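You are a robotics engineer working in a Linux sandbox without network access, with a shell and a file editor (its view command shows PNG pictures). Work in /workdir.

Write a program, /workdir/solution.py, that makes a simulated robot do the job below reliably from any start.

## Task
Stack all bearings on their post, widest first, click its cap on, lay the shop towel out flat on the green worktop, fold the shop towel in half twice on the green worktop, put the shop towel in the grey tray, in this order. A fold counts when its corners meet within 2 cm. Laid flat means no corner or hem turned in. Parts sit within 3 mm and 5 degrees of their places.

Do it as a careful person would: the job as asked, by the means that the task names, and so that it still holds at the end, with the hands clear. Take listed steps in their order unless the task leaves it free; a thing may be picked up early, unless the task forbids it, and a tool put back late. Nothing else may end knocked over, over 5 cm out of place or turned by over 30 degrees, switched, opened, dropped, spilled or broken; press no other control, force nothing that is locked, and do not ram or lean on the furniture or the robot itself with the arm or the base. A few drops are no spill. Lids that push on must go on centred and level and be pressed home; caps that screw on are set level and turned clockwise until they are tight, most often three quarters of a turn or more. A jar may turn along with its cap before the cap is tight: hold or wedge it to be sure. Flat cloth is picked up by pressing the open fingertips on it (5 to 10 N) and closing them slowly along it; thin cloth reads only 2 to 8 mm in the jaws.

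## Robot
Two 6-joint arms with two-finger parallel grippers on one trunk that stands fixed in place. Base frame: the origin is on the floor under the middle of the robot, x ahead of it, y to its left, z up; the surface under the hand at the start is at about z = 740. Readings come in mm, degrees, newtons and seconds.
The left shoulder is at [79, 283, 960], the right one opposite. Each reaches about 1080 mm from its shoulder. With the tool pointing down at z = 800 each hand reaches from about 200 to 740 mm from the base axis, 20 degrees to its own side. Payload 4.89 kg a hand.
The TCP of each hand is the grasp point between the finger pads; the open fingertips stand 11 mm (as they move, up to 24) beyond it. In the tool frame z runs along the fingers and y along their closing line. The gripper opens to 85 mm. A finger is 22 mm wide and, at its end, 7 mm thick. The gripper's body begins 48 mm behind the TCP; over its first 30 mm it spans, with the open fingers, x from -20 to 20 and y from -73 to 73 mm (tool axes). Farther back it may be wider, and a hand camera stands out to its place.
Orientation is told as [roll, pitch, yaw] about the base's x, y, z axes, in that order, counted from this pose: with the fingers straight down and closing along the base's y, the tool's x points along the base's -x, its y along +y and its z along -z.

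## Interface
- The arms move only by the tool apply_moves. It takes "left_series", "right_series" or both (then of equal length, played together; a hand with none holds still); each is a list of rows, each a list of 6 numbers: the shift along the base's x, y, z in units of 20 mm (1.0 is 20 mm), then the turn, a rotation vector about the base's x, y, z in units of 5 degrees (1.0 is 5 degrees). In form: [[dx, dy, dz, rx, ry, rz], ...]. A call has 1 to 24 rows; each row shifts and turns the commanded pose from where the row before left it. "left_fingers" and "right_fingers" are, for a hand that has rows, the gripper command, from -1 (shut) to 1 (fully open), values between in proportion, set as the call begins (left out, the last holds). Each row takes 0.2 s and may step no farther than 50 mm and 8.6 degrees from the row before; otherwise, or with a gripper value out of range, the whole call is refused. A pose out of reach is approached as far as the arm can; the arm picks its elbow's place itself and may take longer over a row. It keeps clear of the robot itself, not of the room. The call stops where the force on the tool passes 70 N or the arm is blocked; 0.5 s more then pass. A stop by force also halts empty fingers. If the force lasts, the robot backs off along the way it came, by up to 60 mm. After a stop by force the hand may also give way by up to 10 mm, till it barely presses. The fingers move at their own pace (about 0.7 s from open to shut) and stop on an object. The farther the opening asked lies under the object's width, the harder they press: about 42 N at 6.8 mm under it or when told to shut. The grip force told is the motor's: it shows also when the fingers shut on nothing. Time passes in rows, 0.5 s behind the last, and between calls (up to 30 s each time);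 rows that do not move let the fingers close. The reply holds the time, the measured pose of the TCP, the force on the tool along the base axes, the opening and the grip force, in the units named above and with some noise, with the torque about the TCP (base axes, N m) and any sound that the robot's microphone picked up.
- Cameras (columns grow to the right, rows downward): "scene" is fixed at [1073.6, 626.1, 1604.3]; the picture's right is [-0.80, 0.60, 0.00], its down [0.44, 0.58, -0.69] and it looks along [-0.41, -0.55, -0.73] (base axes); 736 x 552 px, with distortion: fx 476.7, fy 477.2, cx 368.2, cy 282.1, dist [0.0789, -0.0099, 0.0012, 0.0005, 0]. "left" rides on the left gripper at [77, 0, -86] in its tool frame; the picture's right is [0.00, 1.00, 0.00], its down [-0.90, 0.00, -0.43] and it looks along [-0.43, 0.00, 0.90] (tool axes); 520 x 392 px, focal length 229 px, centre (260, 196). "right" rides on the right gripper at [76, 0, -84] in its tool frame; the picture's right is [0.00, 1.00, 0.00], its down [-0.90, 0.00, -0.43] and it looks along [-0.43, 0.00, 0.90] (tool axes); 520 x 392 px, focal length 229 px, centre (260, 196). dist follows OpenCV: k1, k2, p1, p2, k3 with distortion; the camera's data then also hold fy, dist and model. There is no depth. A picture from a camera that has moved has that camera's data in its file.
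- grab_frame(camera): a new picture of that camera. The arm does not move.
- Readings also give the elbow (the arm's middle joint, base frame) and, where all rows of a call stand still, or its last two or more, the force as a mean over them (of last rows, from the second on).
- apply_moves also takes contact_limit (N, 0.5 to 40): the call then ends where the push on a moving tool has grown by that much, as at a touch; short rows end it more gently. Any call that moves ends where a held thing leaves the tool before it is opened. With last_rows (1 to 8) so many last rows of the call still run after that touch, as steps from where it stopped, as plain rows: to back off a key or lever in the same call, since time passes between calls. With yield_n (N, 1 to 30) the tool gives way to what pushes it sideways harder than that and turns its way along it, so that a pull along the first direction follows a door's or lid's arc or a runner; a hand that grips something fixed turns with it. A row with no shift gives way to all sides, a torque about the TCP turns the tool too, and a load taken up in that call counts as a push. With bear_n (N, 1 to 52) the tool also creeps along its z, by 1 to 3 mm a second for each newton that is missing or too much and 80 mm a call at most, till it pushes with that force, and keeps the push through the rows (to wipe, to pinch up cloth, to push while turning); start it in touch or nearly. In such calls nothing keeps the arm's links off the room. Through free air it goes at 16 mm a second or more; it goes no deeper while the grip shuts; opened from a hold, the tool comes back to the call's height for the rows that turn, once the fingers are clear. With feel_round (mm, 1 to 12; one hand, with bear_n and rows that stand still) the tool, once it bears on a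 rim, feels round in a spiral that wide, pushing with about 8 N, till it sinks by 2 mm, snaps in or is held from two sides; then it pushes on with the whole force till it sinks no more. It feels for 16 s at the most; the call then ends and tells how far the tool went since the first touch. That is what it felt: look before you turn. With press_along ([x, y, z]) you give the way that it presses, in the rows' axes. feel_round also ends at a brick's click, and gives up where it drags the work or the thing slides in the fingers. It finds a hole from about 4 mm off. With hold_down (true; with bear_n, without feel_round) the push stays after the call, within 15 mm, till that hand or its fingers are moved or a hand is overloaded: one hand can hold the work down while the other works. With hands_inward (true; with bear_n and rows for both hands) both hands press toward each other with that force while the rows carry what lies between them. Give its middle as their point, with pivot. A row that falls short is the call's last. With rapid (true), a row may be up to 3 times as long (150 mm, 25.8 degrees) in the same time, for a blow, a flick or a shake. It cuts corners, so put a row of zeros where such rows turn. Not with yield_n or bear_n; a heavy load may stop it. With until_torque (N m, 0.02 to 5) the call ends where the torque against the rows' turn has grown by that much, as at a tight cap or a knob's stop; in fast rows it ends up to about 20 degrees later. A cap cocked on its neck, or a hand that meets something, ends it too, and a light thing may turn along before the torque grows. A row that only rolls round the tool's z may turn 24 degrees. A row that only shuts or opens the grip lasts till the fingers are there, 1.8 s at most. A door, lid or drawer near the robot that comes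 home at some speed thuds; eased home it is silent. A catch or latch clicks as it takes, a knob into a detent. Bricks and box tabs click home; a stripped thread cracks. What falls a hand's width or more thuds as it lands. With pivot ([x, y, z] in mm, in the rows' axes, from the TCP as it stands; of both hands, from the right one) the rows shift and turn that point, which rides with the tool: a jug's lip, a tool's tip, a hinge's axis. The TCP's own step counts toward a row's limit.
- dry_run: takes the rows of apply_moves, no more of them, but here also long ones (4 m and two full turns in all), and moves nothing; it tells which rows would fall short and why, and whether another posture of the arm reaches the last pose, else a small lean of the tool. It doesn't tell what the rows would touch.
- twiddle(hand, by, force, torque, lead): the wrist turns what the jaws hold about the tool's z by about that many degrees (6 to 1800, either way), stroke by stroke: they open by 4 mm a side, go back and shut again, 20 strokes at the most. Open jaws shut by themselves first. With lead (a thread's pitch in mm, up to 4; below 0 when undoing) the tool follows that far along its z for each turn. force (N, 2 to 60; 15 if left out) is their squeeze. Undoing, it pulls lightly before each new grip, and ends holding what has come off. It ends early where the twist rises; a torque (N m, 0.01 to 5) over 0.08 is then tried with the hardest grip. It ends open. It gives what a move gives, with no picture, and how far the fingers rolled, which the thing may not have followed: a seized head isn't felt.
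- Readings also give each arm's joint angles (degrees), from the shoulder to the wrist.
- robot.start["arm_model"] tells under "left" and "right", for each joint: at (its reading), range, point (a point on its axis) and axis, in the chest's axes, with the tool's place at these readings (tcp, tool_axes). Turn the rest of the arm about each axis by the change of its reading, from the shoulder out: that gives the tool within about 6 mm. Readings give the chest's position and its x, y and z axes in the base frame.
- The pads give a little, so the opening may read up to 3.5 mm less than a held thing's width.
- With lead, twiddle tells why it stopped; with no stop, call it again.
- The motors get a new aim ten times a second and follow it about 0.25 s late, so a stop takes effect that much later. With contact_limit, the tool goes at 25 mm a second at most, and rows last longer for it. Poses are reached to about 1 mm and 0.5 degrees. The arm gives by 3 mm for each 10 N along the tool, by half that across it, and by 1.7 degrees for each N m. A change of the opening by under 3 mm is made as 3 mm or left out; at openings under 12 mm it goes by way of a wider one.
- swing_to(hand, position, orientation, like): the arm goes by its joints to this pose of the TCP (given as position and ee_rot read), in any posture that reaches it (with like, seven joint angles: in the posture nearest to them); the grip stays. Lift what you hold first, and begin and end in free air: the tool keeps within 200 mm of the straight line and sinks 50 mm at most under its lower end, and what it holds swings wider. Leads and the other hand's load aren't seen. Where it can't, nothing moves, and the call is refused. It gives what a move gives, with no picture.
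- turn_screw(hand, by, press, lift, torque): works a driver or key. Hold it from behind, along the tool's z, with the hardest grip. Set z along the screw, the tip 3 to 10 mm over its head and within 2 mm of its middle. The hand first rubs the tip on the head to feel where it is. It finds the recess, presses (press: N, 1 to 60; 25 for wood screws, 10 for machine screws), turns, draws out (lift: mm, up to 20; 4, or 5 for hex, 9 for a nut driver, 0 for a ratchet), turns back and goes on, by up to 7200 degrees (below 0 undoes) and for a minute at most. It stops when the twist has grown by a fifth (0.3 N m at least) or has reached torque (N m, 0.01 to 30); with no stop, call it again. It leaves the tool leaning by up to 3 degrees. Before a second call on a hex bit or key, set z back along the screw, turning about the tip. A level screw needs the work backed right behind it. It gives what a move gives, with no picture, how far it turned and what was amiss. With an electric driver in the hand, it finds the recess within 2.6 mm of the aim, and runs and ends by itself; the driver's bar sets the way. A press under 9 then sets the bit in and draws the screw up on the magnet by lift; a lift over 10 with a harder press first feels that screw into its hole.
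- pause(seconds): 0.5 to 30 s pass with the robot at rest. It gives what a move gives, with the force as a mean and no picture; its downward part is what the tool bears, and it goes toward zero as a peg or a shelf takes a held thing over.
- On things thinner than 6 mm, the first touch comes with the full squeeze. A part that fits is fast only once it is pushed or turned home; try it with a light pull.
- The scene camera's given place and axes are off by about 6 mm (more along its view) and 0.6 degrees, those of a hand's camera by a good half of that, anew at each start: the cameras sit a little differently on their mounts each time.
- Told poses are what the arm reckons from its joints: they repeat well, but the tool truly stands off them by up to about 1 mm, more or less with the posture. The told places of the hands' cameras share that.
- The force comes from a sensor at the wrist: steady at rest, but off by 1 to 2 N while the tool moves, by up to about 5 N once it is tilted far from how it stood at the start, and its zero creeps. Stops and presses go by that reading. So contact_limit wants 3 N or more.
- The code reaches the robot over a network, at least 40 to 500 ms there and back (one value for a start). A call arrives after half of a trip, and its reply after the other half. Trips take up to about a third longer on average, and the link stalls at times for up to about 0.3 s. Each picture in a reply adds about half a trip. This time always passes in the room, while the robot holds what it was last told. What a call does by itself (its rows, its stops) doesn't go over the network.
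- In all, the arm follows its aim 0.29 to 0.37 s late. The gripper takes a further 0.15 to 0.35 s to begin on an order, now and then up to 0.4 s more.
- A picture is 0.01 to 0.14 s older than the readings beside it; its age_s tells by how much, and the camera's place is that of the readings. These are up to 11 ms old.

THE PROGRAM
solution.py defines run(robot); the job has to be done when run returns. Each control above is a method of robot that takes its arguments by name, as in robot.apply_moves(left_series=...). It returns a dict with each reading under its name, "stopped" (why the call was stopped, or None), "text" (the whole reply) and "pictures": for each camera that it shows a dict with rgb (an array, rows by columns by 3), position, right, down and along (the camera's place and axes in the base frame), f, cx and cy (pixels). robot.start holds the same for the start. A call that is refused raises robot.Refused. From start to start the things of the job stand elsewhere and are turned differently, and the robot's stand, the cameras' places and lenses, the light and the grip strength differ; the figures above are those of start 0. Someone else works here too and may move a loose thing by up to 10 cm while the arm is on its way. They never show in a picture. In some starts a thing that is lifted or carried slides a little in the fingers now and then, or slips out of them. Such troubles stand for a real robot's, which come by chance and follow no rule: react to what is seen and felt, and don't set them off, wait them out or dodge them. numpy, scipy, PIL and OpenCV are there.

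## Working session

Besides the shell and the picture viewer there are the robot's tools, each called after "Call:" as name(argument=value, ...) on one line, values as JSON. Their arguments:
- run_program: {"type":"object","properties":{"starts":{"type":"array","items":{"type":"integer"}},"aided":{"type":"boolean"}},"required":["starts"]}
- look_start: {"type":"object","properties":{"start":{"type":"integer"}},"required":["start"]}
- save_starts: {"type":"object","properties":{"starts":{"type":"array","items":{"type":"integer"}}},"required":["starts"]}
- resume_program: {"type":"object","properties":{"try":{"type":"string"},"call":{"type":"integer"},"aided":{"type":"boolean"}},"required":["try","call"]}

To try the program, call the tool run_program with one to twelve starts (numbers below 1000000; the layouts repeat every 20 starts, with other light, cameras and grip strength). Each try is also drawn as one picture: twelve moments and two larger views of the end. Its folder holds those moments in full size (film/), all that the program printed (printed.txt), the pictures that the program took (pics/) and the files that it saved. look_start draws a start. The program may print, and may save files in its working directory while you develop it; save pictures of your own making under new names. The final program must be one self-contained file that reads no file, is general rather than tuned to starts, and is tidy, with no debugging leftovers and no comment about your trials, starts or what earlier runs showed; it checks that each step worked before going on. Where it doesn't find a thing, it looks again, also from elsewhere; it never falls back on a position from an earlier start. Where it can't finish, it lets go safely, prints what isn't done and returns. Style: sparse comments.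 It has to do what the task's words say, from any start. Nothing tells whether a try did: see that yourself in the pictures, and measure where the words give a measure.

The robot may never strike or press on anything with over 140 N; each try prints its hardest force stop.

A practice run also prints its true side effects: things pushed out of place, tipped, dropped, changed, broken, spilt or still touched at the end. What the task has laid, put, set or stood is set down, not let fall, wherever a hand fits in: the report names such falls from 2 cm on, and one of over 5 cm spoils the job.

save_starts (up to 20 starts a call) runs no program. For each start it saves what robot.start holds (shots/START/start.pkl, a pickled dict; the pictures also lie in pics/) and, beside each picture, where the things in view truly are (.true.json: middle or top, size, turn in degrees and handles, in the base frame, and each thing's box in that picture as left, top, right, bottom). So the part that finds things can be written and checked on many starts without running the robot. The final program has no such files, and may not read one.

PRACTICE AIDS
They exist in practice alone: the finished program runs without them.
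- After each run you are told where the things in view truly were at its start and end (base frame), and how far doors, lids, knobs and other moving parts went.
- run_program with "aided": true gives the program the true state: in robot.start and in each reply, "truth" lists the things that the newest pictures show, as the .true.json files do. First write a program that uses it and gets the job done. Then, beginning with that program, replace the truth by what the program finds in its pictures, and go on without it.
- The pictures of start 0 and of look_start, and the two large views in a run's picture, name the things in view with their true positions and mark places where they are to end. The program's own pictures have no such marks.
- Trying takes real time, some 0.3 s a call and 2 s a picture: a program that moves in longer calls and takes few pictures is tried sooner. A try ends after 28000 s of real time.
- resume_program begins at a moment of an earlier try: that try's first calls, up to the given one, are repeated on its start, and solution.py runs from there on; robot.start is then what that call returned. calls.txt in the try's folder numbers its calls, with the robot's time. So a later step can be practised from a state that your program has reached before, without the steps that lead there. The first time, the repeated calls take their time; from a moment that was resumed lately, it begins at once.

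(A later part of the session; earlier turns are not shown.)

```bash
cd /workdir; for r in runs/011*; do echo == $r; grep -v " mv \|TRUE survey\|dry:" $r/log.txt | sed 's/np.float64//g; s/array//g' | cut -c1-130 | sed 's/\[(\?(\[.*//' ; done
```

```text
== runs/011_start0
1798191756.91
RELEASE 8 closed
survey 17.3 0.25 [160. 232. 203. 208.] [ 0.  25.5 13.2 16.8] 
spread 
   taut 266.8 ['left', 'right']
survey 58.9 0.76 [313. 396. 334. 371.] [ 1.6  3.7 13.3 27.7] 
spread 
   taut 338.43 ['left', 'right']
survey 99.9 0.97 [394. 394. 391. 390.] [ 1.4  2.7 14.4  6.6] 
survey 115.5 0.98 [394. 396. 391. 391.] [1.3 2.7 5.9 6.5] 
FLAT True
no fold 1
== runs/011_start12
1798191758.38
RELEASE 20 spine
survey 13.6 0.24 [167. 214. 194. 201.] [ 5.4 23.4 17.5 19.3] 
spread 
   taut 427.3 ['left', 'right']
survey 54.5 0.43 [474. 276. 543. 278.] [ inf  inf 69.9 28.6] 
spread 
   taut 336.8 ['left', 'right']
survey 87.2 0.88 [326. 376. 364. 396.] [5.1 2.1 0.  3.9] 
spread 
   taut 351.56 ['left', 'right']
survey 130.6 0.97 [394. 396. 395. 394.] [ 5.9  1.9 22.6  4.9] 
survey 143.8 0.97 [394. 396. 395. 393.] [5.6 2.5 2.5 5.5] 
FLAT True
   TRUE before [[743, -277, 741], [744, 109, 754], [352, 108, 741], [349, -281, 741]] 0.98 754.0
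   TRUE pinched [[727, -266, 753], [747, 87, 754], [357, 93, 741], [357, -273, 742]] 0.95 762.0
   TRUE mid [[718, 34, 834], [747, 87, 754], [357, 93, 741], [378, 35, 826]] 0.45 845.0
   gather left 30.74 shift [  5. -15.] [  5. -15.] span 356.66 8.55
   gather right 35.82 shift [  3. -22.] [  3. -22.] span 356.66 8.55
   TRUE laid [[730, 58, 750], [746, 87, 755], [358, 95, 741], [383, 67, 743]] 0.45 763.0
survey 176.5 0.43 [149. 382. 181. 395.] [0.  1.2 2.7 3.1] 
GAPS fold1 [ 58.  66. 358. 372. 380. 384.] 0.45
survey 190.8 0.42 [167. 404. 172. 378.] [2.3 0.  5.  2.4] 
GAPS fold1 wiped [ 33.  69. 356. 367. 392. 407.] 0.43
   TRUE before [[688, 31, 743], [731, 85, 754], [340, 106, 741], [324, 77, 741]] 0.43 771.0
   TRUE pinched [[685, 32, 743], [726, 87, 754], [336, 102, 741], [314, 84, 756]] 0.42 770.0
   TRUE mid [[685, 31, 744], [726, 87, 754], [528, -49, 750], [621, 96, 850]] 0.22 860.0
   gather left 16.21 shift [-5.  2.] [-5.  2.] span 138.75 2.42
   gather right 16.18 shift [-3.  1.] [-3.  0.] span 138.75 2.42
   TRUE laid [[699, 7, 744], [733, 90, 741], [570, -45, 774], [682, 99, 752]] 0.19 788.0
survey 222.8 0.19 [188. 174. 174. 163.] [7.7 1.5 3.3 5.9] []
GAPS fold2 [ 68.  81.  88. 134. 152. 205.] 0.2
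survey 236.8 0.22 [234. 192. 209. 195.] [10.5  inf  2.3 30.3] []
GAPS fold2 wiped [ 35.  90. 104. 124. 180. 207.] 0.22
   TRUE carry [[716, 9, 890], [692, 93, 843], [711, 117, 814], [691, 75, 774]] 0.08 1018.0
   TRUE before rim [[362, -232, 836], [308, -306, 793], [264, -292, 765], [311, -282, 741]] 0.08 968.0
   TRUE in tray [[471, -454, 755], [394, -500, 761], [341, -445, 746], [374, -372, 751]] 0.25 784.0
   TRUE tray [[470, -453, 754], [385, -496, 748], [338, -443, 747], [374, -370, 751]] 0.27 785.0
GAPS tray [ 71.  81.  95. 126. 127. 132.] 0.27
1798192959.97
== runs/011_start16
1798191758.52
RELEASE 20 spine
survey 13.9 0.25 [140. 260. 177. 225.] [13.4 16.1 20.6  0. ] []
spread 
   taut 437.6 ['left', 'right']
survey 58.1 0.54 [413. 315. 413. 340.] [ 2.5 25.4  inf 40.5] 
spread 
   taut 348.6 ['left', 'right']
survey 97.2 0.98 [399. 399. 400. 397.] [ 2.1  3.4 25.4  3.3] 
survey 111.0 0.98 [398. 398. 400. 397.] [1.4 3.5 8.9 3.6] 
FLAT True
no fold 1
== runs/011_start18
1798191758.61
RELEASE 8 spine
survey 17.8 0.24 [ 95. 226. 191. 179.] [0.  0.  7.1 6. ] 
spread 
   taut 275.0 ['left', 'right']
survey 61.4 0.73 [298. 402. 309. 340.] [ 9.4  3.4 14.9  6.4] 
spread 
   taut 351.22 ['left', 'right']
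survey 108.3 0.97 [396. 393. 390. 395.] [ 1.   0.  23.9  4.9] 
survey 123.3 0.9 [348. 376. 382. 399.] [ 3.6  0.  22.4  3.1] 
spread 
   taut 356.32 ['left', 'right']
survey 166.6 0.97 [397. 399. 392. 392.] [14.5  0.  16.9  2.7] 
survey 191.8 0.97 [403. 401. 392. 393.] [7.6 3.  8.5 2.6] 
FLAT True
   TRUE before [[739, -330, 747], [731, 53, 756], [342, 49, 750], [355, -342, 744]] 0.99 756.0
   TRUE pinched [[732, -312, 761], [729, 42, 756], [344, 35, 745], [362, -331, 767]] 0.97 767.0
   TRUE mid [[706, -13, 843], [729, 42, 756], [343, 36, 745], [374, -26, 854]] 0.47 854.0
   gather left 30.64 shift [  2. -14.] [  1. -13.] span 364.29 2.81
   gather right 23.98 shift [ -2. -11.] [ -2. -11.] span 364.29 2.81
   TRUE laid [[717, 29, 761], [730, 41, 756], [343, 39, 742], [362, 10, 765]] 0.47 765.0
survey 228.7 0.45 [184. 387. 186. 401.] [4.2 1.4 5.3 2.5] 
GAPS fold1 [ 22.  55. 346. 359. 367. 380.] 0.47
survey 247.4 0.45 [185. 387. 186. 400.] [3.  1.2 4.7 2.6] 
GAPS fold1 wiped [ 22.  57. 350. 360. 372. 381.] 0.47
   TRUE before [[707, 40, 765], [728, 45, 755], [347, 41, 745], [361, -14, 763]] 0.47 772.0
   TRUE pinched [[694, 39, 762], [718, 37, 755], [358, 31, 751], [347, -5, 765]] 0.44 771.0
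   TRUE mid [[694, 39, 762], [718, 37, 755], [514, -102, 762], [624, -4, 862]] 0.25 862.0
   gather left 22.18 shift [-10.  -8.] [-10.  -8.] span 147.05 11.27
   gather right 26.38 shift [-13.  -1.] [-13.  -1.] span 147.05 11.27
   TRUE laid [[685, 19, 754], [718, 37, 756], [557, -100, 773], [712, -61, 745]] 0.23 785.0
survey 282.6 0.23 [182. 193. 184. 196.] [9.7 4.  6.1 0. ] 
GAPS fold2 [ 38.  95.  99. 159. 177. 211.] 0.23
survey 299.4 0.23 [184. 196. 185. 197.] [18.7  3.   4.8  0. ] 
GAPS fold2 wiped [  9. 102. 107. 162. 214. 216.] 0.23
   TRUE carry [[681, 35, 816], [652, 29, 815], [682, -96, 1006], [676, 14, 836]] 0.08 1017.0
   TRUE before rim [[274, -310, 761], [294, -322, 761], [405, -255, 952], [298, -288, 779]] 0.08 962.0
   TRUE in tray [[280, -458, 757], [299, -454, 752], [458, -573, 768], [319, -469, 751]] 0.21 790.0
   TRUE tray [[279, -458, 756], [299, -454, 751], [457, -582, 784], [319, -469, 751]] 0.22 791.0
GAPS tray [ 20.  25.  41. 178. 203. 217.] 0.22
1798193095.72
== runs/011_start3
1798191758.11
RELEASE 8 spine
survey 12.2 0.27 [133. 226. 213. 216.] [ 0.   4.9 15.  14.9] 
right h
right h
right h
right hand
right h
right h
survey 20.9 0.27 [133. 231. 213. 218.] [ 0.   6.2 16.3 15.8] 
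right h
right h
righ
right hand
righ
right h
righ
right h
survey 28.8 0.27 [131. 230. 213. 218.] [ 0.   5.8 15.8 15.4] 
right h
right h
right h
right h
right h
right h
right h
right hand
survey 36.5 0.27 [131. 232. 215. 219.] [ 0.   6.3 16.5 15. ] 
right h
right h
righ
right hand
righ
righ
righ
right h
survey 44.3 0.27 [133. 229. 213. 217.] [ 0.   5.2 16.3 15.8] 
right h
right h
righ
right hand
right h
right hand
survey 52.8 0.27 [131. 230. 215. 218.] [ 0.   5.  17.2 15.2] 
FLAT False
== runs/011_start9
1798191759.03
RELEASE 20 spine
survey 13.6 0.27 [120. 262. 196. 215.] [ 0.  14.6 23.7 10.5] 
spread 
   taut 301.1 ['left', 'right']
survey 53.1 0.92 [387. 399. 387. 366.] [ 3.2  2.9 16.  18.3] 
spread 
   taut 355.6 ['left', 'right']
survey 95.6 0.98 [398. 394. 396. 392.] [ 1.5  5.7 22.7  1.8] 
survey 110.6 0.98 [398. 396. 396. 392.] [2.2 5.7 2.2 1.8] 
FLAT True
   TRUE before [[740, -338, 746], [348, -324, 741], [366, 64, 752], [753, 46, 757]] 0.99 757.0
   TRUE pinched [[739, -317, 767], [360, -310, 750], [368, 51, 752], [754, 29, 757]] 0.96 767.0
   TRUE mid [[716, -13, 842], [392, -7, 834], [368, 52, 752], [754, 29, 757]] 0.48 848.0
   gather left 26.36 shift [  2. -13.] [  2. -12.] span 360.56 5.97
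   gather right 30.38 shift [  1. -17.] [  1. -17.] span 360.56 5.97
   TRUE laid [[727, 21, 755], [382, 28, 749], [367, 52, 752], [755, 29, 757]] 0.47 760.0
survey 143.8 0.47 [203. 389. 192. 399.] [ 2.1 24.4  1.8  3.2] 
GAPS fold1 [ 32.  46. 314. 342. 354. 384.] 0.47
survey 156.6 0.47 [202. 390. 193. 401.] [ 1.8 24.6  1.7  4.3] 
GAPS fold1 wiped [ 22.  46. 323. 342. 365. 385.] 0.48
   TRUE before [[733, 23, 770], [413, 67, 766], [369, 52, 753], [753, 32, 756]] 0.48 770.0
   TRUE pinched [[739, 28, 750], [428, 70, 755], [376, 53, 751], [745, 25, 771]] 0.47 771.0
   TRUE mid [[455, 40, 849], [429, 69, 755], [376, 53, 751], [460, 42, 868]] 0.21 868.0
   gather left 19.85 shift [7. 1.] [7. 1.] span 156.51 8.7
   gather right 22.02 shift [7. 1.] [7. 1.] span 156.51 8.7
   TRUE laid [[395, 52, 757], [424, 66, 752], [375, 55, 741], [399, 56, 776]] 0.2 776.0
survey 185.4 0.2 [197. 172. 188. 154.] [ 1.6 11.4  0.   2.4] 
GAPS fold2 [ 9. 16. 25. 31. 39. 54.] 0.2
survey 190.7 0.2 [196. 172. 187. 154.] [ 2.3 10.9  1.2  2.2] 
GAPS fold2 wiped [ 9. 16. 25. 31. 39. 54.] 0.2
   TRUE carry [[392, 66, 800], [439, 57, 878], [424, 33, 838], [402, 50, 835]] 0.08 1026.0
   TRUE before rim [[556, -260, 746], [551, -320, 824], [528, -307, 786], [544, -272, 781]] 0.08 974.0
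   TRUE in tray [[558, -420, 747], [546, -513, 745], [531, -488, 747], [572, -456, 747]] 0.25 793.0
   TRUE tray [[559, -423, 747], [547, -516, 745], [531, -489, 747], [574, -459, 746]] 0.27 787.0
GAPS tray [31. 39. 52. 63. 72. 94.] 0.27
1798192716.49
```

```bash
cd /workdir; ls; ls src dev runs; wc -l src/*.py dev/*.py
```

```text
dev
pics
runs
shots
solution.py
src
start0
dev:
base0.py
build.sh
bx.sh
dbg.py
exp2.py
exp3.py
exp_common.py
fake.py
load.py
m10.py
m8.py
m9.py
main_exp4.py
mont.py
mounts.pkl
old_p6.py
t_cal.py
t_cloth.py
t_fing.py
t_frame.py
t_zoom.py

runs:
002_start10
003_start1
003_start14
003_start4
004_start1
004_start4
005_start0
005_start12
005_start13
005_start16
005_start18
005_start2
005_start5
005_start9
006_start16
007_start0
007_start13
007_start16
007_start2
007_start5
007_start9
008_start9
009_start0
010_start3
011_start0
011_start12
011_start16
011_start18
011_start3
011_start9

src:
p0_head.py
p1_rig.py
p2_view.py
p5_cloth.py
p6_towel.py
   70 src/p0_head.py
  108 src/p1_rig.py
  152 src/p2_view.py
  119 src/p5_cloth.py
  313 src/p6_towel.py
   53 dev/base0.py
   61 dev/dbg.py
  107 dev/exp2.py
   29 dev/exp3.py
   24 dev/exp_common.py
   32 dev/fake.py
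    6 dev/load.py
   39 dev/m10.py
   21 dev/m8.py
   28 dev/m9.py
   45 dev/main_exp4.py
   15 dev/mont.py
  222 dev/old_p6.py
   53 dev/t_cal.py
   10 dev/t_cloth.py
   16 dev/t_fing.py
   14 dev/t_frame.py
   14 dev/t_zoom.py
 1551 total
```

```bash
cd /workdir; cat src/p0_head.py src/p1_rig.py src/p2_view.py
```

```text
"""Stack the bearings, cap the post, then flatten, fold and put away the shop towel."""
import itertools
from types import SimpleNamespace as Item

import cv2
import numpy as np
from scipy import ndimage
from scipy.optimize import least_squares
from scipy.spatial.transform import Rotation

HANDS = ("left", "right")
SIDE = {"left": 1, "right": -1}
FINGERS_DOWN = np.diag([-1.0, 1.0, -1.0])
UP = np.array([0.0, 0.0, 1.0])


class Unfinished(Exception):
    """A step of the job cannot be completed."""


def norm(v):
    return float(np.linalg.norm(v))


def unit(v):
    return np.asarray(v, float) / max(norm(v), 1e-9)


def wrap(angle, period=360.0):
    return (angle + period / 2) % period - period / 2


def heading(v):
    return float(np.degrees(np.arctan2(v[1], v[0])))


def direction(angle):
    return np.array([np.cos(np.radians(angle)), np.sin(np.radians(angle))])


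def perp(v):
    return np.array([-v[1], v[0]])


def pose(xy, z, yaw=0.0, pitch=0.0, roll=0.0):
    return np.array([xy[0], xy[1], z, roll, pitch, yaw], float)


def axes(p):
    return Rotation.from_euler("xyz", p[3:], degrees=True).as_matrix() @ FINGERS_DOWN


def shifted(p, dx=0.0, dy=0.0, dz=0.0):
    return p + np.array([dx, dy, dz, 0, 0, 0])


def at_height(p, z):
    return shifted(p, dz=z - p[2])


def eased(n):
    t = np.arange(1, n + 1) / n
    return t - 0.7 * np.sin(2 * np.pi * t) / (2 * np.pi)


def tip_reach(opening):
    """How far the fingertips stand beyond the TCP; they swing on 57 mm links."""
    return 57 * np.sqrt(1 - (opening / 114 - 0.105) ** 2) - 32.7


class Rig:
    """The two arms, driven by absolute poses [x, y, z, roll, pitch, yaw]."""

    def __init__(self, robot):
        self.robot = robot
        self.state = robot.start
        self.mount = {hand: np.zeros(6) for hand in HANDS}

    def pose(self, hand):
        p = np.array([*self.state[hand + "_position"], *self.state[hand + "_ee_rot"]], float)
        arm = -SIDE[hand] * self.state[hand + "_joint angles"][0]
        p[5] = arm + wrap(p[5] - arm)
        return p

    def opening(self, hand):
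        return self.state[hand + "_opening"]

    def force(self, hand):
        return np.array(self.state.get(hand + "_mean force", self.state[hand + "_ft_force"]), float)

    @staticmethod
    def neutral_yaw(hand, xy):
        """The yaw at which the wrist is in the middle of its travel."""
        arm = np.asarray(xy[:2]) - (60, 420 * SIDE[hand])
        return heading(arm) + SIDE[hand] * np.degrees(np.arcsin(min(0.9, 127 / norm(arm))))

    def rows(self, ways, step, turn):
        """Rows that take each hand through its poses, all hands in step."""
        ways = {hand: [self.pose(hand), *np.atleast_2d(way)] for hand, way in ways.items()}
        rows = {hand: [] for hand in ways}
        for k in range(len(next(iter(ways.values()))) - 1):
            legs = [way[k + 1] - way[k] for way in ways.values()]
            n = int(max(np.ceil(max(norm(d[:3]) / step, 1.15 * norm(d[3:]) / turn, 1)) for d in legs))
            for hand, way in ways.items():
                points = np.linspace(way[k], way[k + 1], n + 1)
                    twist = Rotation.from_matrix(axes(b) @ axes(a).T).as_rotvec(degrees=True)
                    rows[hand].append([float(v) for v in (*(b[:3] - a[:3]) / 20, *twist / 5)])
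        return rows

    def play(self, rows, fingers=None, **options):
        count = len(next(iter(rows.values())))
        for first in range(0, count, 24):
            call = {hand + "_series": series[first:first + 24] for hand, series in rows.items()}
            for hand, opening in (fingers or {}).items():
                call[hand + "_fingers"] = float(np.clip(opening / 42.5 - 1, -1, 1))
            self.state = self.robot.apply_moves(**call, **options)
            dbg_move(self, rows, fingers, options)
            if self.state["stopped"]:
                return False
        return True

    def move(self, ways, fingers=None, step=48.0, turn=8.4, **options):
        """True unless the move was stopped on the way."""
        return self.play(self.rows(ways, step, turn), fingers, **options)

    def travel(self, ways, fingers=None):
        """A brisk move through free air; True if every hand got there."""
        self.move(ways, fingers, step=70.0, turn=18.0, rapid=True)
        return self.arrived(ways)

    def follow(self, ways):
        """Moves along paths to their ends, even if a hand loses its load on the way."""
        for _ in range(3):
            self.move(ways)
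            if self.arrived(ways):
                return True
            gone = np.argmin(sum(np.linalg.norm(np.array(way) - self.pose(hand), axis=1) for hand, way in ways.items()))
            ways = {hand: way[min(gone + 1, len(way) - 1):] for hand, way in ways.items()}
        return False

    def arrived(self, ways, within=8.0):
        return all(norm(self.pose(hand) - np.atleast_2d(way)[-1]) < within for hand, way in ways.items())

    def stay(self, hands, rows=1, fingers=None, **options):
        return self.play({hand: [[0.0] * 6] * rows for hand in hands}, fingers, **options)

    def grip(self, fingers, **options):
        return self.stay(fingers, 1, fingers, **options)

    def reaches(self, ways):
        """Whether the arms could follow these poses, clear of each other."""
        legs = len(np.atleast_2d(next(iter(ways.values()))))
        for step, turn in ((150, 45), (300, 90), (900, 170)):
            rows = self.rows(ways, step, turn)
            if len(next(iter(rows.values()))) <= max(24, legs):
                break
        try:
            reply = self.robot.dry_run(**{hand + "_series": series for hand, series in rows.items()})
        except self.robot.Refused:
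            return False
        dbg_if("fall short" in reply["text"], "   dry:", reply["text"][:170])
        return "fall short" not in reply["text"]

    def calibrate(self, hand):
        """Finds how the hand's camera sits; the fingers must be fully open."""
        self.mount[hand] = np.zeros(6)
        mount = self.look(hand).mount_error()
        if mount is not None:
            self.mount[hand] = mount
        return mount is not None

    def look(self, hand):
        reply = self.robot.grab_frame(camera=hand)
        dbg_truth(reply)
        return View(reply["pictures"][hand], self.pose(hand), self.opening(hand)).remounted(self.mount[hand])


# Edges of a finger pad in the tool frame: their ends, and the side that looks brighter.
PAD_EDGES = (((11.2, 43.95, -23), (11.2, 43.95, 8), (0, 1, 0)),
             ((11.2, 49.17, -23), (11.2, 49.17, -3), (0, -1, 0)),
             ((11.2, 45.2, -26.45), (11.2, 48.0, -26.45), (0, 0, 1)),
             ((-7, 42.5, 10.72), (7, 42.5, 10.72), (0, 0, 1)),
             ((-10.48, 42.5, -20), (-10.48, 42.5, 6), (-1, 0, 0)))


def slope(image, pixels, normals):
    """How much an image rises over one pixel along the normals."""
    ends = [pixels + way * normals for way in (0.5, -0.5)]
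    high, low = (ndimage.map_coordinates(image, [p[..., 1], p[..., 0]], order=3, mode="nearest", prefilter=False)
                 for p in ends)
    return high - low


class View:
    """A picture from a hand camera, with the geometry to go between pixels and the base frame."""

    def __init__(self, picture, tool, opening):
        self.picture, self.tool, self.opening = picture, tool, opening
        self.rgb = np.asarray(picture["rgb"])
        self.focal = np.array([picture["f"], picture.get("fy", picture["f"])], float)
        self.centre = np.array([picture["cx"], picture["cy"]], float) - 0.5
        self.origin = np.array(picture["position"], float)
        self.frame = np.array([picture["right"], picture["down"], picture["along"]], float)

    def remounted(self, mount):
        """The same picture for a camera shifted (mm) and turned (degrees) in its own axes."""
        view = View(self.picture, self.tool, self.opening)
        view.origin = view.origin + mount[:3] @ view.frame
        view.frame = Rotation.from_rotvec(mount[3:], degrees=True).as_matrix().T @ view.frame
        return view

    def mount_error(self):
        """How the camera sits on its mount, from the edges of the fully open finger pads in the picture."""
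        points, along, brighter = [], [], []
        for mirror in (np.array([1, 1, 1]), np.array([1, -1, 1])):
            for a, b, normal in PAD_EDGES:
                for point in np.linspace(a, b, 7):
                    points.append(self.tool[:3] + axes(self.tool) @ (point * mirror))
                    along.append(axes(self.tool) @ (unit(np.subtract(b, a)) * mirror))
                    brighter.append(axes(self.tool) @ (normal * mirror))
        points = np.array(points)
        pixels = self.project(points)
        normals = np.array([unit(perp(t)) for t in self.project(points + along) - pixels])
        normals *= np.sign(((self.project(points + brighter) - pixels) * normals).sum(1))[:, None]
        grey = cv2.GaussianBlur(self.rgb.astype(np.float32).mean(-1), (0, 0), 0.7)
        shifts = np.array(list(itertools.product(range(-20, 21), repeat=2)))
        for finger in np.split(np.arange(len(points)), 2):
            fits = np.clip(slope(grey, pixels[finger] + shifts[:, None], normals[finger]), -8, 8).sum(1)
            pixels[finger] += shifts[fits.argmax()]
        mount = np.zeros(6)
        for reach in (2.5, 1.5, 1.5):
            steps = np.arange(-reach, reach + 0.01, 0.05)
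            profile = slope(grey, pixels[:, None] + steps[:, None] * normals[:, None], normals[:, None])
            peak = profile.argmax(1)
            clear = (peak > 0) & (peak < len(steps) - 1) & (profile.max(1) > 2.5)
            seen = pixels + steps[peak][:, None] * normals

            def misfit(m):
                off = ((self.remounted(m).project(points) - seen) * normals).sum(1)
                return np.r_[off[clear] / 0.4, m / (2.5, 2.5, 4.5, 0.22, 0.22, 0.22)]

            mount = least_squares(misfit, mount, loss="soft_l1").x
            pixels = self.remounted(mount).project(points)
        return mount if clear.mean() > 0.75 else None

    def project(self, points):
        local = (np.asarray(points, float) - self.origin) @ self.frame.T
        return self.centre + self.focal * local[..., :2] / np.maximum(local[..., 2:], 1e-3)

    def on_plane(self, pixels, z):
        flat = (np.asarray(pixels, float) - self.centre) / self.focal
        rays = np.concatenate([flat, np.ones_like(flat[..., :1])], -1) @ self.frame
        return self.origin + rays * ((z - self.origin[2]) / np.minimum(rays[..., 2:], -1e-3))

    def unobstructed(self):
        """The pixels that the open gripper does not cover."""
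        mask = np.full(self.rgb.shape[:2], 255, np.uint8)
        half = np.array([(0, 350), (-68, 350), (-66, 215), (-108, 215), (-160, 276), (-262, 294), (-262, 400)])
        outline = np.vstack([half, half[::-1] * (-1, 1)]) + (260, 0)
        cv2.fillPoly(mask, [outline.astype(np.int32)], 0)
        return mask

    def sample(self, points, image=None, mode=cv2.INTER_LINEAR):
        pixels = np.clip(self.project(points), -9, 2000).astype(np.float32)
        return cv2.remap(self.rgb if image is None else image, pixels[..., 0], pixels[..., 1], mode)


class Plan:
    """A top view of a level plane, put together from views; rows run along x, columns along y."""

    def __init__(self, views, low, high, z, scale=1.0):
        self.low, self.scale = np.array(low, float), scale
        grid = np.meshgrid(*(np.arange(a, b, scale) for a, b in zip(low, high)), indexing="ij")
        points = np.stack([*grid, np.full(grid[0].shape, float(z))], -1).astype(np.float32)
        total = np.zeros(points.shape, np.float32)
        weight = np.zeros(points.shape[:2], np.float32)
        for view in views:
            inside = np.pad(view.unobstructed()[1:-1, 1:-1], 1)
            fade = np.clip(cv2.distanceTransform(inside, cv2.DIST_L2, 3) / 12, 0, 1)
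            near = (300 / np.linalg.norm(points - view.origin, axis=-1)) ** 24
            share = (view.sample(points, fade) ** 3 * near).astype(np.float32)
            total += share[..., None] * view.sample(points, mode=cv2.INTER_CUBIC)
            weight += share
        self.seen = weight > 1e-20
        self.rgb = total / np.maximum(weight, 1e-20)[..., None]

    def place(self, cells):
        return self.low + np.asarray(cells, float) * self.scale

    def cell(self, xy):
        return (np.asarray(xy, float) - self.low) / self.scale

    def values(self, image, xy):
        cells = self.cell(xy)
        return ndimage.map_coordinates(image, [cells[..., 0], cells[..., 1]], order=1, output=float)

    def outline(self, mask):
        contours = cv2.findContours(mask.astype(np.uint8), cv2.RETR_EXTERNAL, cv2.CHAIN_APPROX_NONE)[0]
        return self.place(max(contours, key=cv2.contourArea)[:, 0, ::-1])


def chroma(rgb, blur=1.0):
    """Red against green, green against blue (both as shares of the brightness), and the brightness."""
    f = cv2.GaussianBlur(np.asarray(rgb, np.float32), (0, 0), blur)
    light = f.sum(-1) + 15
    return (f[..., 0] - f[..., 1]) / light, (f[..., 1] - f[..., 2]) / light, light / 3


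def morph(mask, operation, size):
    disc = cv2.getStructuringElement(cv2.MORPH_ELLIPSE, (int(size) | 1, int(size) | 1))
    return cv2.morphologyEx(mask.astype(np.uint8), operation, disc) > 0


def largest(mask):
    labels, count = ndimage.label(mask)
    if count == 0:
        return mask
    return labels == 1 + np.argmax(np.bincount(labels.ravel())[1:])


def rectangle(points):
    """The smallest rectangle round the points: middle, unit axes (the first nearest to x), sides."""
    centre, sides, angle = cv2.minAreaRect(np.asarray(points, np.float32))
    first = direction(wrap(angle, 90))
    if abs(first @ direction(angle)) < 0.7:
        sides = sides[::-1]
    return Item(centre=np.array(centre), axes=np.array([first, perp(first)]), sides=np.array(sides))
```

```bash
cd /workdir; cat src/p5_cloth.py; cat dev/exp_common.py dev/m10.py dev/dbg.py
```

```text
TOWEL = 400.0
CHECK = 50.0
STRIPE = 5.0


class Cloth:
    """The towel's outline in a plan, and the corners that lie free on the worktop."""

    def __init__(self, plan):
        self.plan = plan
        red, yellow, light = chroma(plan.rgb)
        core = morph((red > 0.075) & (yellow < 0.55 * red) & plan.seen, cv2.MORPH_OPEN, 5)
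        core = morph(core, cv2.MORPH_CLOSE, 17)
        core = ndimage.binary_fill_holes(largest(core))
        self.found = core.sum() > 0.04 * TOWEL ** 2
        if not self.found:
            return
        rim = morph(core, cv2.MORPH_DILATE, 13) & (red > -0.005) & plan.seen
        rim &= (red > 0.03) | (light > np.median(light[core]))
        self.mask = ndimage.binary_fill_holes(largest(morph(core | rim, cv2.MORPH_OPEN, 3)))
        self.whole = plan.seen[morph(self.mask, cv2.MORPH_DILATE, 7)].all() and not (
            self.mask[[0, -1]].any() or self.mask[:, [0, -1]].any())
        self.points = plan.place(np.argwhere(self.mask))
        self.centre = self.points.mean(0)
        self.cover = len(self.points) / TOWEL ** 2
        self.box = rectangle(plan.outline(self.mask))
        self.edge = self.evenly(plan.outline(self.mask))
        self.stripes = self.paleness()
        self.corners = self.free_corners()
        self.frame = [self.box_corner(*signs) for signs in ((-1, -1), (-1, 1), (1, 1), (1, -1))]
        self.sides = [norm(a.tip - b.tip) for a, b in zip(self.frame, self.frame[1:] + self.frame[:1])]

    def paleness(self):
        """A mix of red and green in which towel and worktop are equally dark and the stripes stand out."""
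        rgb = cv2.GaussianBlur(self.plan.rgb, (0, 0), 0.8)
        beside = morph(self.mask, cv2.MORPH_DILATE, 25) & ~self.mask & self.plan.seen
        contrast = np.median(rgb[self.mask], 0) - np.median(rgb[beside], 0)
        mix = np.clip(contrast[0] / max(-contrast[1], 1.0), 1.0, 4.0)
        return np.log(rgb[..., 0] + mix * rgb[..., 1] + 20)

    @staticmethod
    def evenly(outline):
        """The outline smoothed, anticlockwise, one point a millimetre."""
        if cv2.contourArea(outline.astype(np.float32), True) < 0:
            outline = outline[::-1]
        outline = ndimage.gaussian_filter1d(outline, 1.2, axis=0, mode="wrap")
        closed = np.vstack([outline, outline[:1]])
        run = np.r_[0, np.cumsum(np.linalg.norm(np.diff(closed, axis=0), axis=1))]
        at = np.arange(0, run[-1], 1.0)
        return np.stack([np.interp(at, run, closed[:, k]) for k in (0, 1)], 1)

    def around(self, point, radius=35):
        """The way into the cloth from a point of its outline, and the share of cloth about it."""
        near = self.points[np.linalg.norm(self.points - point, axis=1) < radius]
        return unit(near.mean(0) - point), len(near) / (np.pi * radius ** 2)

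    def box_corner(self, *signs):
        """Where the two hems near a corner of the box would meet, and how far the cloth falls short of it."""
        inward = -np.array(signs)[:, None] * self.box.axes
        rough = self.box.centre - self.box.sides / 2 @ inward
        local = (self.edge - rough) @ inward.T
        lines = []
        for k in (0, 1):
            hem = self.edge[(local[:, k] > 38) & (local[:, k] < 140) & (local[:, 1 - k] < np.minimum(local[:, k], 50))]
            if len(hem) < 40:
                return Item(tip=rough, hems=inward, inward=unit(inward.sum(0)), blunt=np.inf)
            line = cv2.fitLine(hem.astype(np.float32), cv2.DIST_L1, 0, 0.01, 0.01).ravel().astype(float)
            lines.append((line[2:], line[:2] * np.sign(line[:2] @ inward[k])))
        (a, u), (b, v) = lines
        tip = a + u * np.linalg.lstsq(np.c_[u, -v], b - a, rcond=None)[0][0]
        blunt = 0.0 if self.plan.values(self.mask * 1.0, tip[None])[0] > 0.5 else np.linalg.norm(self.edge - tip, axis=1).min()
        return Item(tip=tip, hems=np.array([u, v]), inward=unit(u + v), blunt=float(blunt))

    def free_corners(self):
        edge, n = self.edge, len(self.edge)
        ahead, behind = np.roll(edge, -25, 0) - edge, np.roll(edge, 25, 0) - edge
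        angle = (np.degrees(np.arctan2(behind[:, 1], behind[:, 0]) - np.arctan2(ahead[:, 1], ahead[:, 0]))) % 360
        corners = []
        for k in np.flatnonzero((angle == ndimage.minimum_filter1d(angle, 31, mode="wrap")) & (angle < 125)):
            lines, bent = [], 0.0
            for way in (1, -1):
                arm = edge[(k + way * np.arange(6, 38)) % n]
                along = np.linalg.svd(arm - arm.mean(0))[2][0]
                along = along * np.sign(along @ (arm[-1] - arm[0]))
                lines.append((arm.mean(0), along))
                bent = max(bent, float(np.std((arm - arm.mean(0)) @ perp(along))))
            (a, u), (b, v) = lines
            skew = abs(np.degrees(np.arcsin(np.clip(u @ v, -1, 1))))
            if skew > 28 or bent > 2.5:
                continue
            tip = a + u * np.linalg.solve(np.c_[u, -v], b - a)[0]
            blunt = norm(tip - edge[k])
            match, lined = self.pattern(tip, u, v)
            quality = match - 0.008 * skew - 0.08 * bent - 0.03 * max(0.0, blunt - 3)
            corners.append(Item(tip=tip, hems=(u, v), inward=unit(u + v), kind=sum(lined) % 2, quality=quality))
        return sorted(corners, key=lambda c: -c.quality)

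    def pattern(self, tip, u, v):
        """How well the checks fit a true corner here, and which of its hems carry a stripe."""
        s = np.arange(1.5, 64.0)
        patch = tip + s[:, None, None] * u + s[None, :, None] * v
        valid = self.plan.values(self.mask.astype(np.float32), patch) > 0.99
        if valid.mean() < 0.5:
            return 0.0, (0, 0)
        seen = self.plan.values(self.stripes, patch)
        seen = seen - ndimage.gaussian_filter(seen * valid, 9) / (ndimage.gaussian_filter(valid * 1.0, 9) + 1e-6)
        seen = seen[valid] - seen[valid].mean()
        best = (0.0, (0, 0))
        for lined in itertools.product((0, 1), repeat=2):
            for slack in itertools.product((-2.0, 0.0, 2.0), repeat=2):
                bands = []
                for has, off in zip(lined, slack):
                    middles = (STRIPE / 2 + 0.5, CHECK + 2 + off) if has else (CHECK - 1 + off,)
                    bands.append(sum(np.exp(-0.5 * ((s - m) / 2.6) ** 2) for m in middles))
                model = np.maximum(bands[0][:, None], bands[1][None, :])[valid]
                best = max(best, (float(unit(model - model.mean()) @ unit(seen)), lined))
        return best


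TOP=740.0
HOVER=130.0
PARK={"left":pose((430,470),1050),"right":pose((430,-520),1050)}
RELEASE=8
def setup(robot,overview=True):
    dbg(time.time()); dbg_truth(robot.start)
    rig=Rig(robot)
    views=[]
    for k,(l,r) in enumerate((((500,330),(500,-130)),((720,170),(720,-330)),((480,60),(500,-560)))):
        rig.travel({'left':pose(l,1100,0,8),'right':pose(r,1100,0,8)},dict.fromkeys(HANDS,85))
        if k==0: [rig.calibrate(h) for h in HANDS]
        views+=[rig.look(h) for h in HANDS]
    dbg_views('overview',views,mount=rig.mount)
    post=np.array(TRUTH['bearing post']['centre']); W=post[:2]+(274,-350)
    tr=TRUTH['grey tray']; tc=np.array(tr.get('top',tr.get('centre')))[:2]; ty=wrap(tr['yaw'],90)
    ymax=tc[1]+130*(abs(np.cos(np.radians(ty)))+abs(np.sin(np.radians(ty))))
    def clear(p,w):
        cam=p[:3]+axes(p)@[77,0,-86]
        for s in (1,-1):
            f=p[:2]+s*(w/2+4)*axes(p)[:2,1]
            if (np.abs(f-W-(-189,390))<(168,113)).all() or max(abs((f-tc)@direction(ty)),abs((f-tc)@direction(ty+90)))<140: return False
        return norm(cam[:2]-post[:2])>70
    bench=Item(front=W[0]-394,spot=np.array([max(W[0]-394+28,340)+197,max((ymax+W[1]+285)/2,W[1]+285-222)]),clear=clear,tc=tc,ty=ty)
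    return rig,bench,TowelJob(rig,bench)
def run(robot):
    global RELEASE
    rig,bench,job=setup(robot)
    key=int(robot.start['left_position'][0]); RELEASE=(8,20)[key%2]; mode=('spine','open','spine','closed')[key//2%4]
    dbg('RELEASE',RELEASE,mode)
    cloth=job.flatten(5)
    dbg('FLAT',job.is_flat(cloth))
    if not job.is_open(cloth): return
    if not job.fold(cloth,{'left':(0,1),'right':(3,2)},1): dbg('no fold 1'); return
    cloth=job.survey(); dbg_gaps('fold1')
    for k in (1,2): job.smooth(cloth.frame[k],cloth.centre,2)
    cloth=job.survey(); dbg_gaps('fold1 wiped')
    up=job.fold(cloth,{'left':(1,2),'right':(0,3)},2)
    if not up and not job.fold(cloth,{'left':(2,1),'right':(3,0)},2): dbg('no fold 2'); return
    cloth=job.survey(); dbg_gaps('fold2')
    job.smooth(cloth.frame[2 if up else 1],cloth.centre,4)
    cloth=job.survey(); dbg_gaps('fold2 wiped')
    F=cloth.frame; tc,ty=bench.tc,bench.ty
    if mode=='spine':
        a,b=(F[0],F[1]) if up else (F[2],F[3])
        h=job.hold((a.tip+b.tip)/2,unit(a.inward+b.inward),20,50,4); L=180; way=ty-90; reach=95
    else:
        c=F[(2 if up else 1) if mode=='open' else (0 if up else 3)]
        h=job.hold(c.tip,c.inward,24,56,4); L=245; way=ty-135; reach=115
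    d=direction(way); turn=wrap(way-heading(-h.inward))
    def seq(P):
        p=P['right']; yaw=p[5]+turn
        return {'right':[shifted(p,*(L*0.6*h.inward),dz=L+70),pose(tc-230*d,job.touch+L+70,yaw),pose(tc-230*d,job.touch+L+18,yaw),pose(tc-90*d,job.touch+L+8,yaw),pose(tc+reach*d,job.touch+14,yaw)]}
    P=job.arrange({'right':h},{'right':turn},seq)
    if P and job.hover(P,{'right':h.width}) and job.pinch({'right':h},P):
        w=seq(P)['right']
        job.glide({'right':w[0]},10); dbg_corners(rig,'carry')
        job.glide({'right':w[1]},12); job.glide({'right':w[2]},4); dbg_corners(rig,'before rim')
        rig.follow({'right':[*np.linspace(w[2],w[3],8),*(w[3]+eased(14)[:,None]*(w[4]-w[3]))]}); dbg_corners(rig,'in tray')
        job.let_go(['right'])
        rig.travel({'right':pose(tc+(30,0),1000,0,15)},{'right':85}); v=rig.look('right'); dbg_views('tray',[v],mount=rig.mount); dbg_towel('tray'); dbg_gaps('tray')
        dbg_image('cloth',Plan([v],tc-200,tc+200,750).rgb)
    else: dbg('no transfer')
    dbg(time.time())
import builtins, pickle, time
import numpy as _np
_np.set_printoptions(precision=1, suppress=True, linewidth=220)
TRUTH = {}
def dbg(*a):
    with open("log.txt", "a") as f: builtins.print(*[round(float(x), 2) if isinstance(x, (float, _np.floating)) else x for x in a], file=f)
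def dbg_if(c, *a):
    if c: dbg(*a)
def dbg_truth(r):
    t = r.get('truth') or []
    if isinstance(t, dict): t = t['things']
    for x in t: TRUTH[x['name']] = x
def dbg_towel(tag=''):
    t = TRUTH.get('shop towel')
    if t: dbg('   TRUE', tag, [[int(v) for v in c] for c in t['own_corners']], t['lies_open'], t['top_z'])
def dbg_move(rig, rows, fingers, options):
    s = rig.state
    dbg('      mv', s['clock'], len(next(iter(rows.values()))), {k[0]: round(float(v)) for k, v in (fingers or {}).items()} or '', {k: v for k, v in options.items() if k != 'rapid'} or '',
        *[f"|{h[0]} {rig.pose(h)} F{rig.force(h)} o{s[h+'_opening']}/{s[h+'_finger_force']:.0f}" for h in rows], (s['stopped'] or '')[:110], *[f'{k}={v}' for k, v in s.items() if 'sound' in k or 'heard' in k])
_COUNT = {}
def dbg_save(tag, obj):
    _COUNT[tag] = _COUNT.get(tag, -1) + 1
    with open(f'{tag}_{_COUNT[tag]:02d}.pkl', 'wb') as f: pickle.dump((obj, dict(TRUTH)), f)
def dbg_views(tag, views, **extra):
    dbg_save(tag, dict(views=[(v.picture, v.tool, v.opening) for v in views], **extra))
def dbg_image(tag, rgb):
    import cv2
    _COUNT['i' + tag] = _COUNT.get('i' + tag, -1) + 1
    cv2.imwrite(f"{tag}_{_COUNT['i'+tag]:02d}.jpg", _np.clip(rgb, 0, 255).astype('uint8')[..., ::-1])
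def draw_cloth(c, marks=(), truth=None):
    import cv2
    v = _np.clip(c.plan.rgb, 0, 255).astype('uint8').copy()
    P = lambda p: tuple(int(round(x)) for x in c.plan.cell(p[:2])[::-1])
    if c.found:
        cv2.polylines(v, [_np.array([P(p) for p in c.edge])], True, (255, 255, 255), 1)
        for k in c.corners:
            cv2.putText(v, f'{k.quality:.2f}/{k.kind}', P(k.tip + (-6, -30)), 0, 0.7, (255, 255, 0) if k.quality > 0.45 else (0, 0, 0), 2)
        cv2.putText(v, f'{c.cover:.2f} {c.box.sides[0]:.0f}x{c.box.sides[1]:.0f}', (5, v.shape[0] - 10), 0, 0.8, (255, 255, 0), 2)
    t = truth or TRUTH.get('shop towel')
    if t:
        for i, p in enumerate(t['own_corners']): cv2.circle(v, P(p), 7, (0, 255, 255) if i % 2 else (255, 0, 255), 2)
    for p in marks: cv2.circle(v, P(p), 6, (0, 0, 255), -1)
    return v
def dbg_cloth(c, marks=()):
    dbg_image('cloth', draw_cloth(c, marks))
def dbg_peek(rig, tag):
    if 'truth' in rig.robot.start:
        dbg_truth(rig.robot.grab_frame(camera='scene')); dbg_towel(tag)
def dbg_corners(rig, tag):
    if 'truth' in rig.robot.start:
        for cam in ('right', 'left', 'scene'):
            r = rig.robot.grab_frame(camera=cam); dbg_truth(r)
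            t = r.get('truth') or []
            if any(x['name'] == 'shop towel' for x in (t['things'] if isinstance(t, dict) else t)): break
        dbg_towel(tag)
        return _np.array(TRUTH['shop towel']['own_corners'])[:, :2]
def dbg_gaps(tag):
    t = TRUTH.get('shop towel')
    if t:
        C = _np.array(t['own_corners'])[:, :2]
        dbg('GAPS', tag, _np.sort([_np.linalg.norm(C[i] - C[j]) for i in range(4) for j in range(i)]).round(), t['lies_open'])
```

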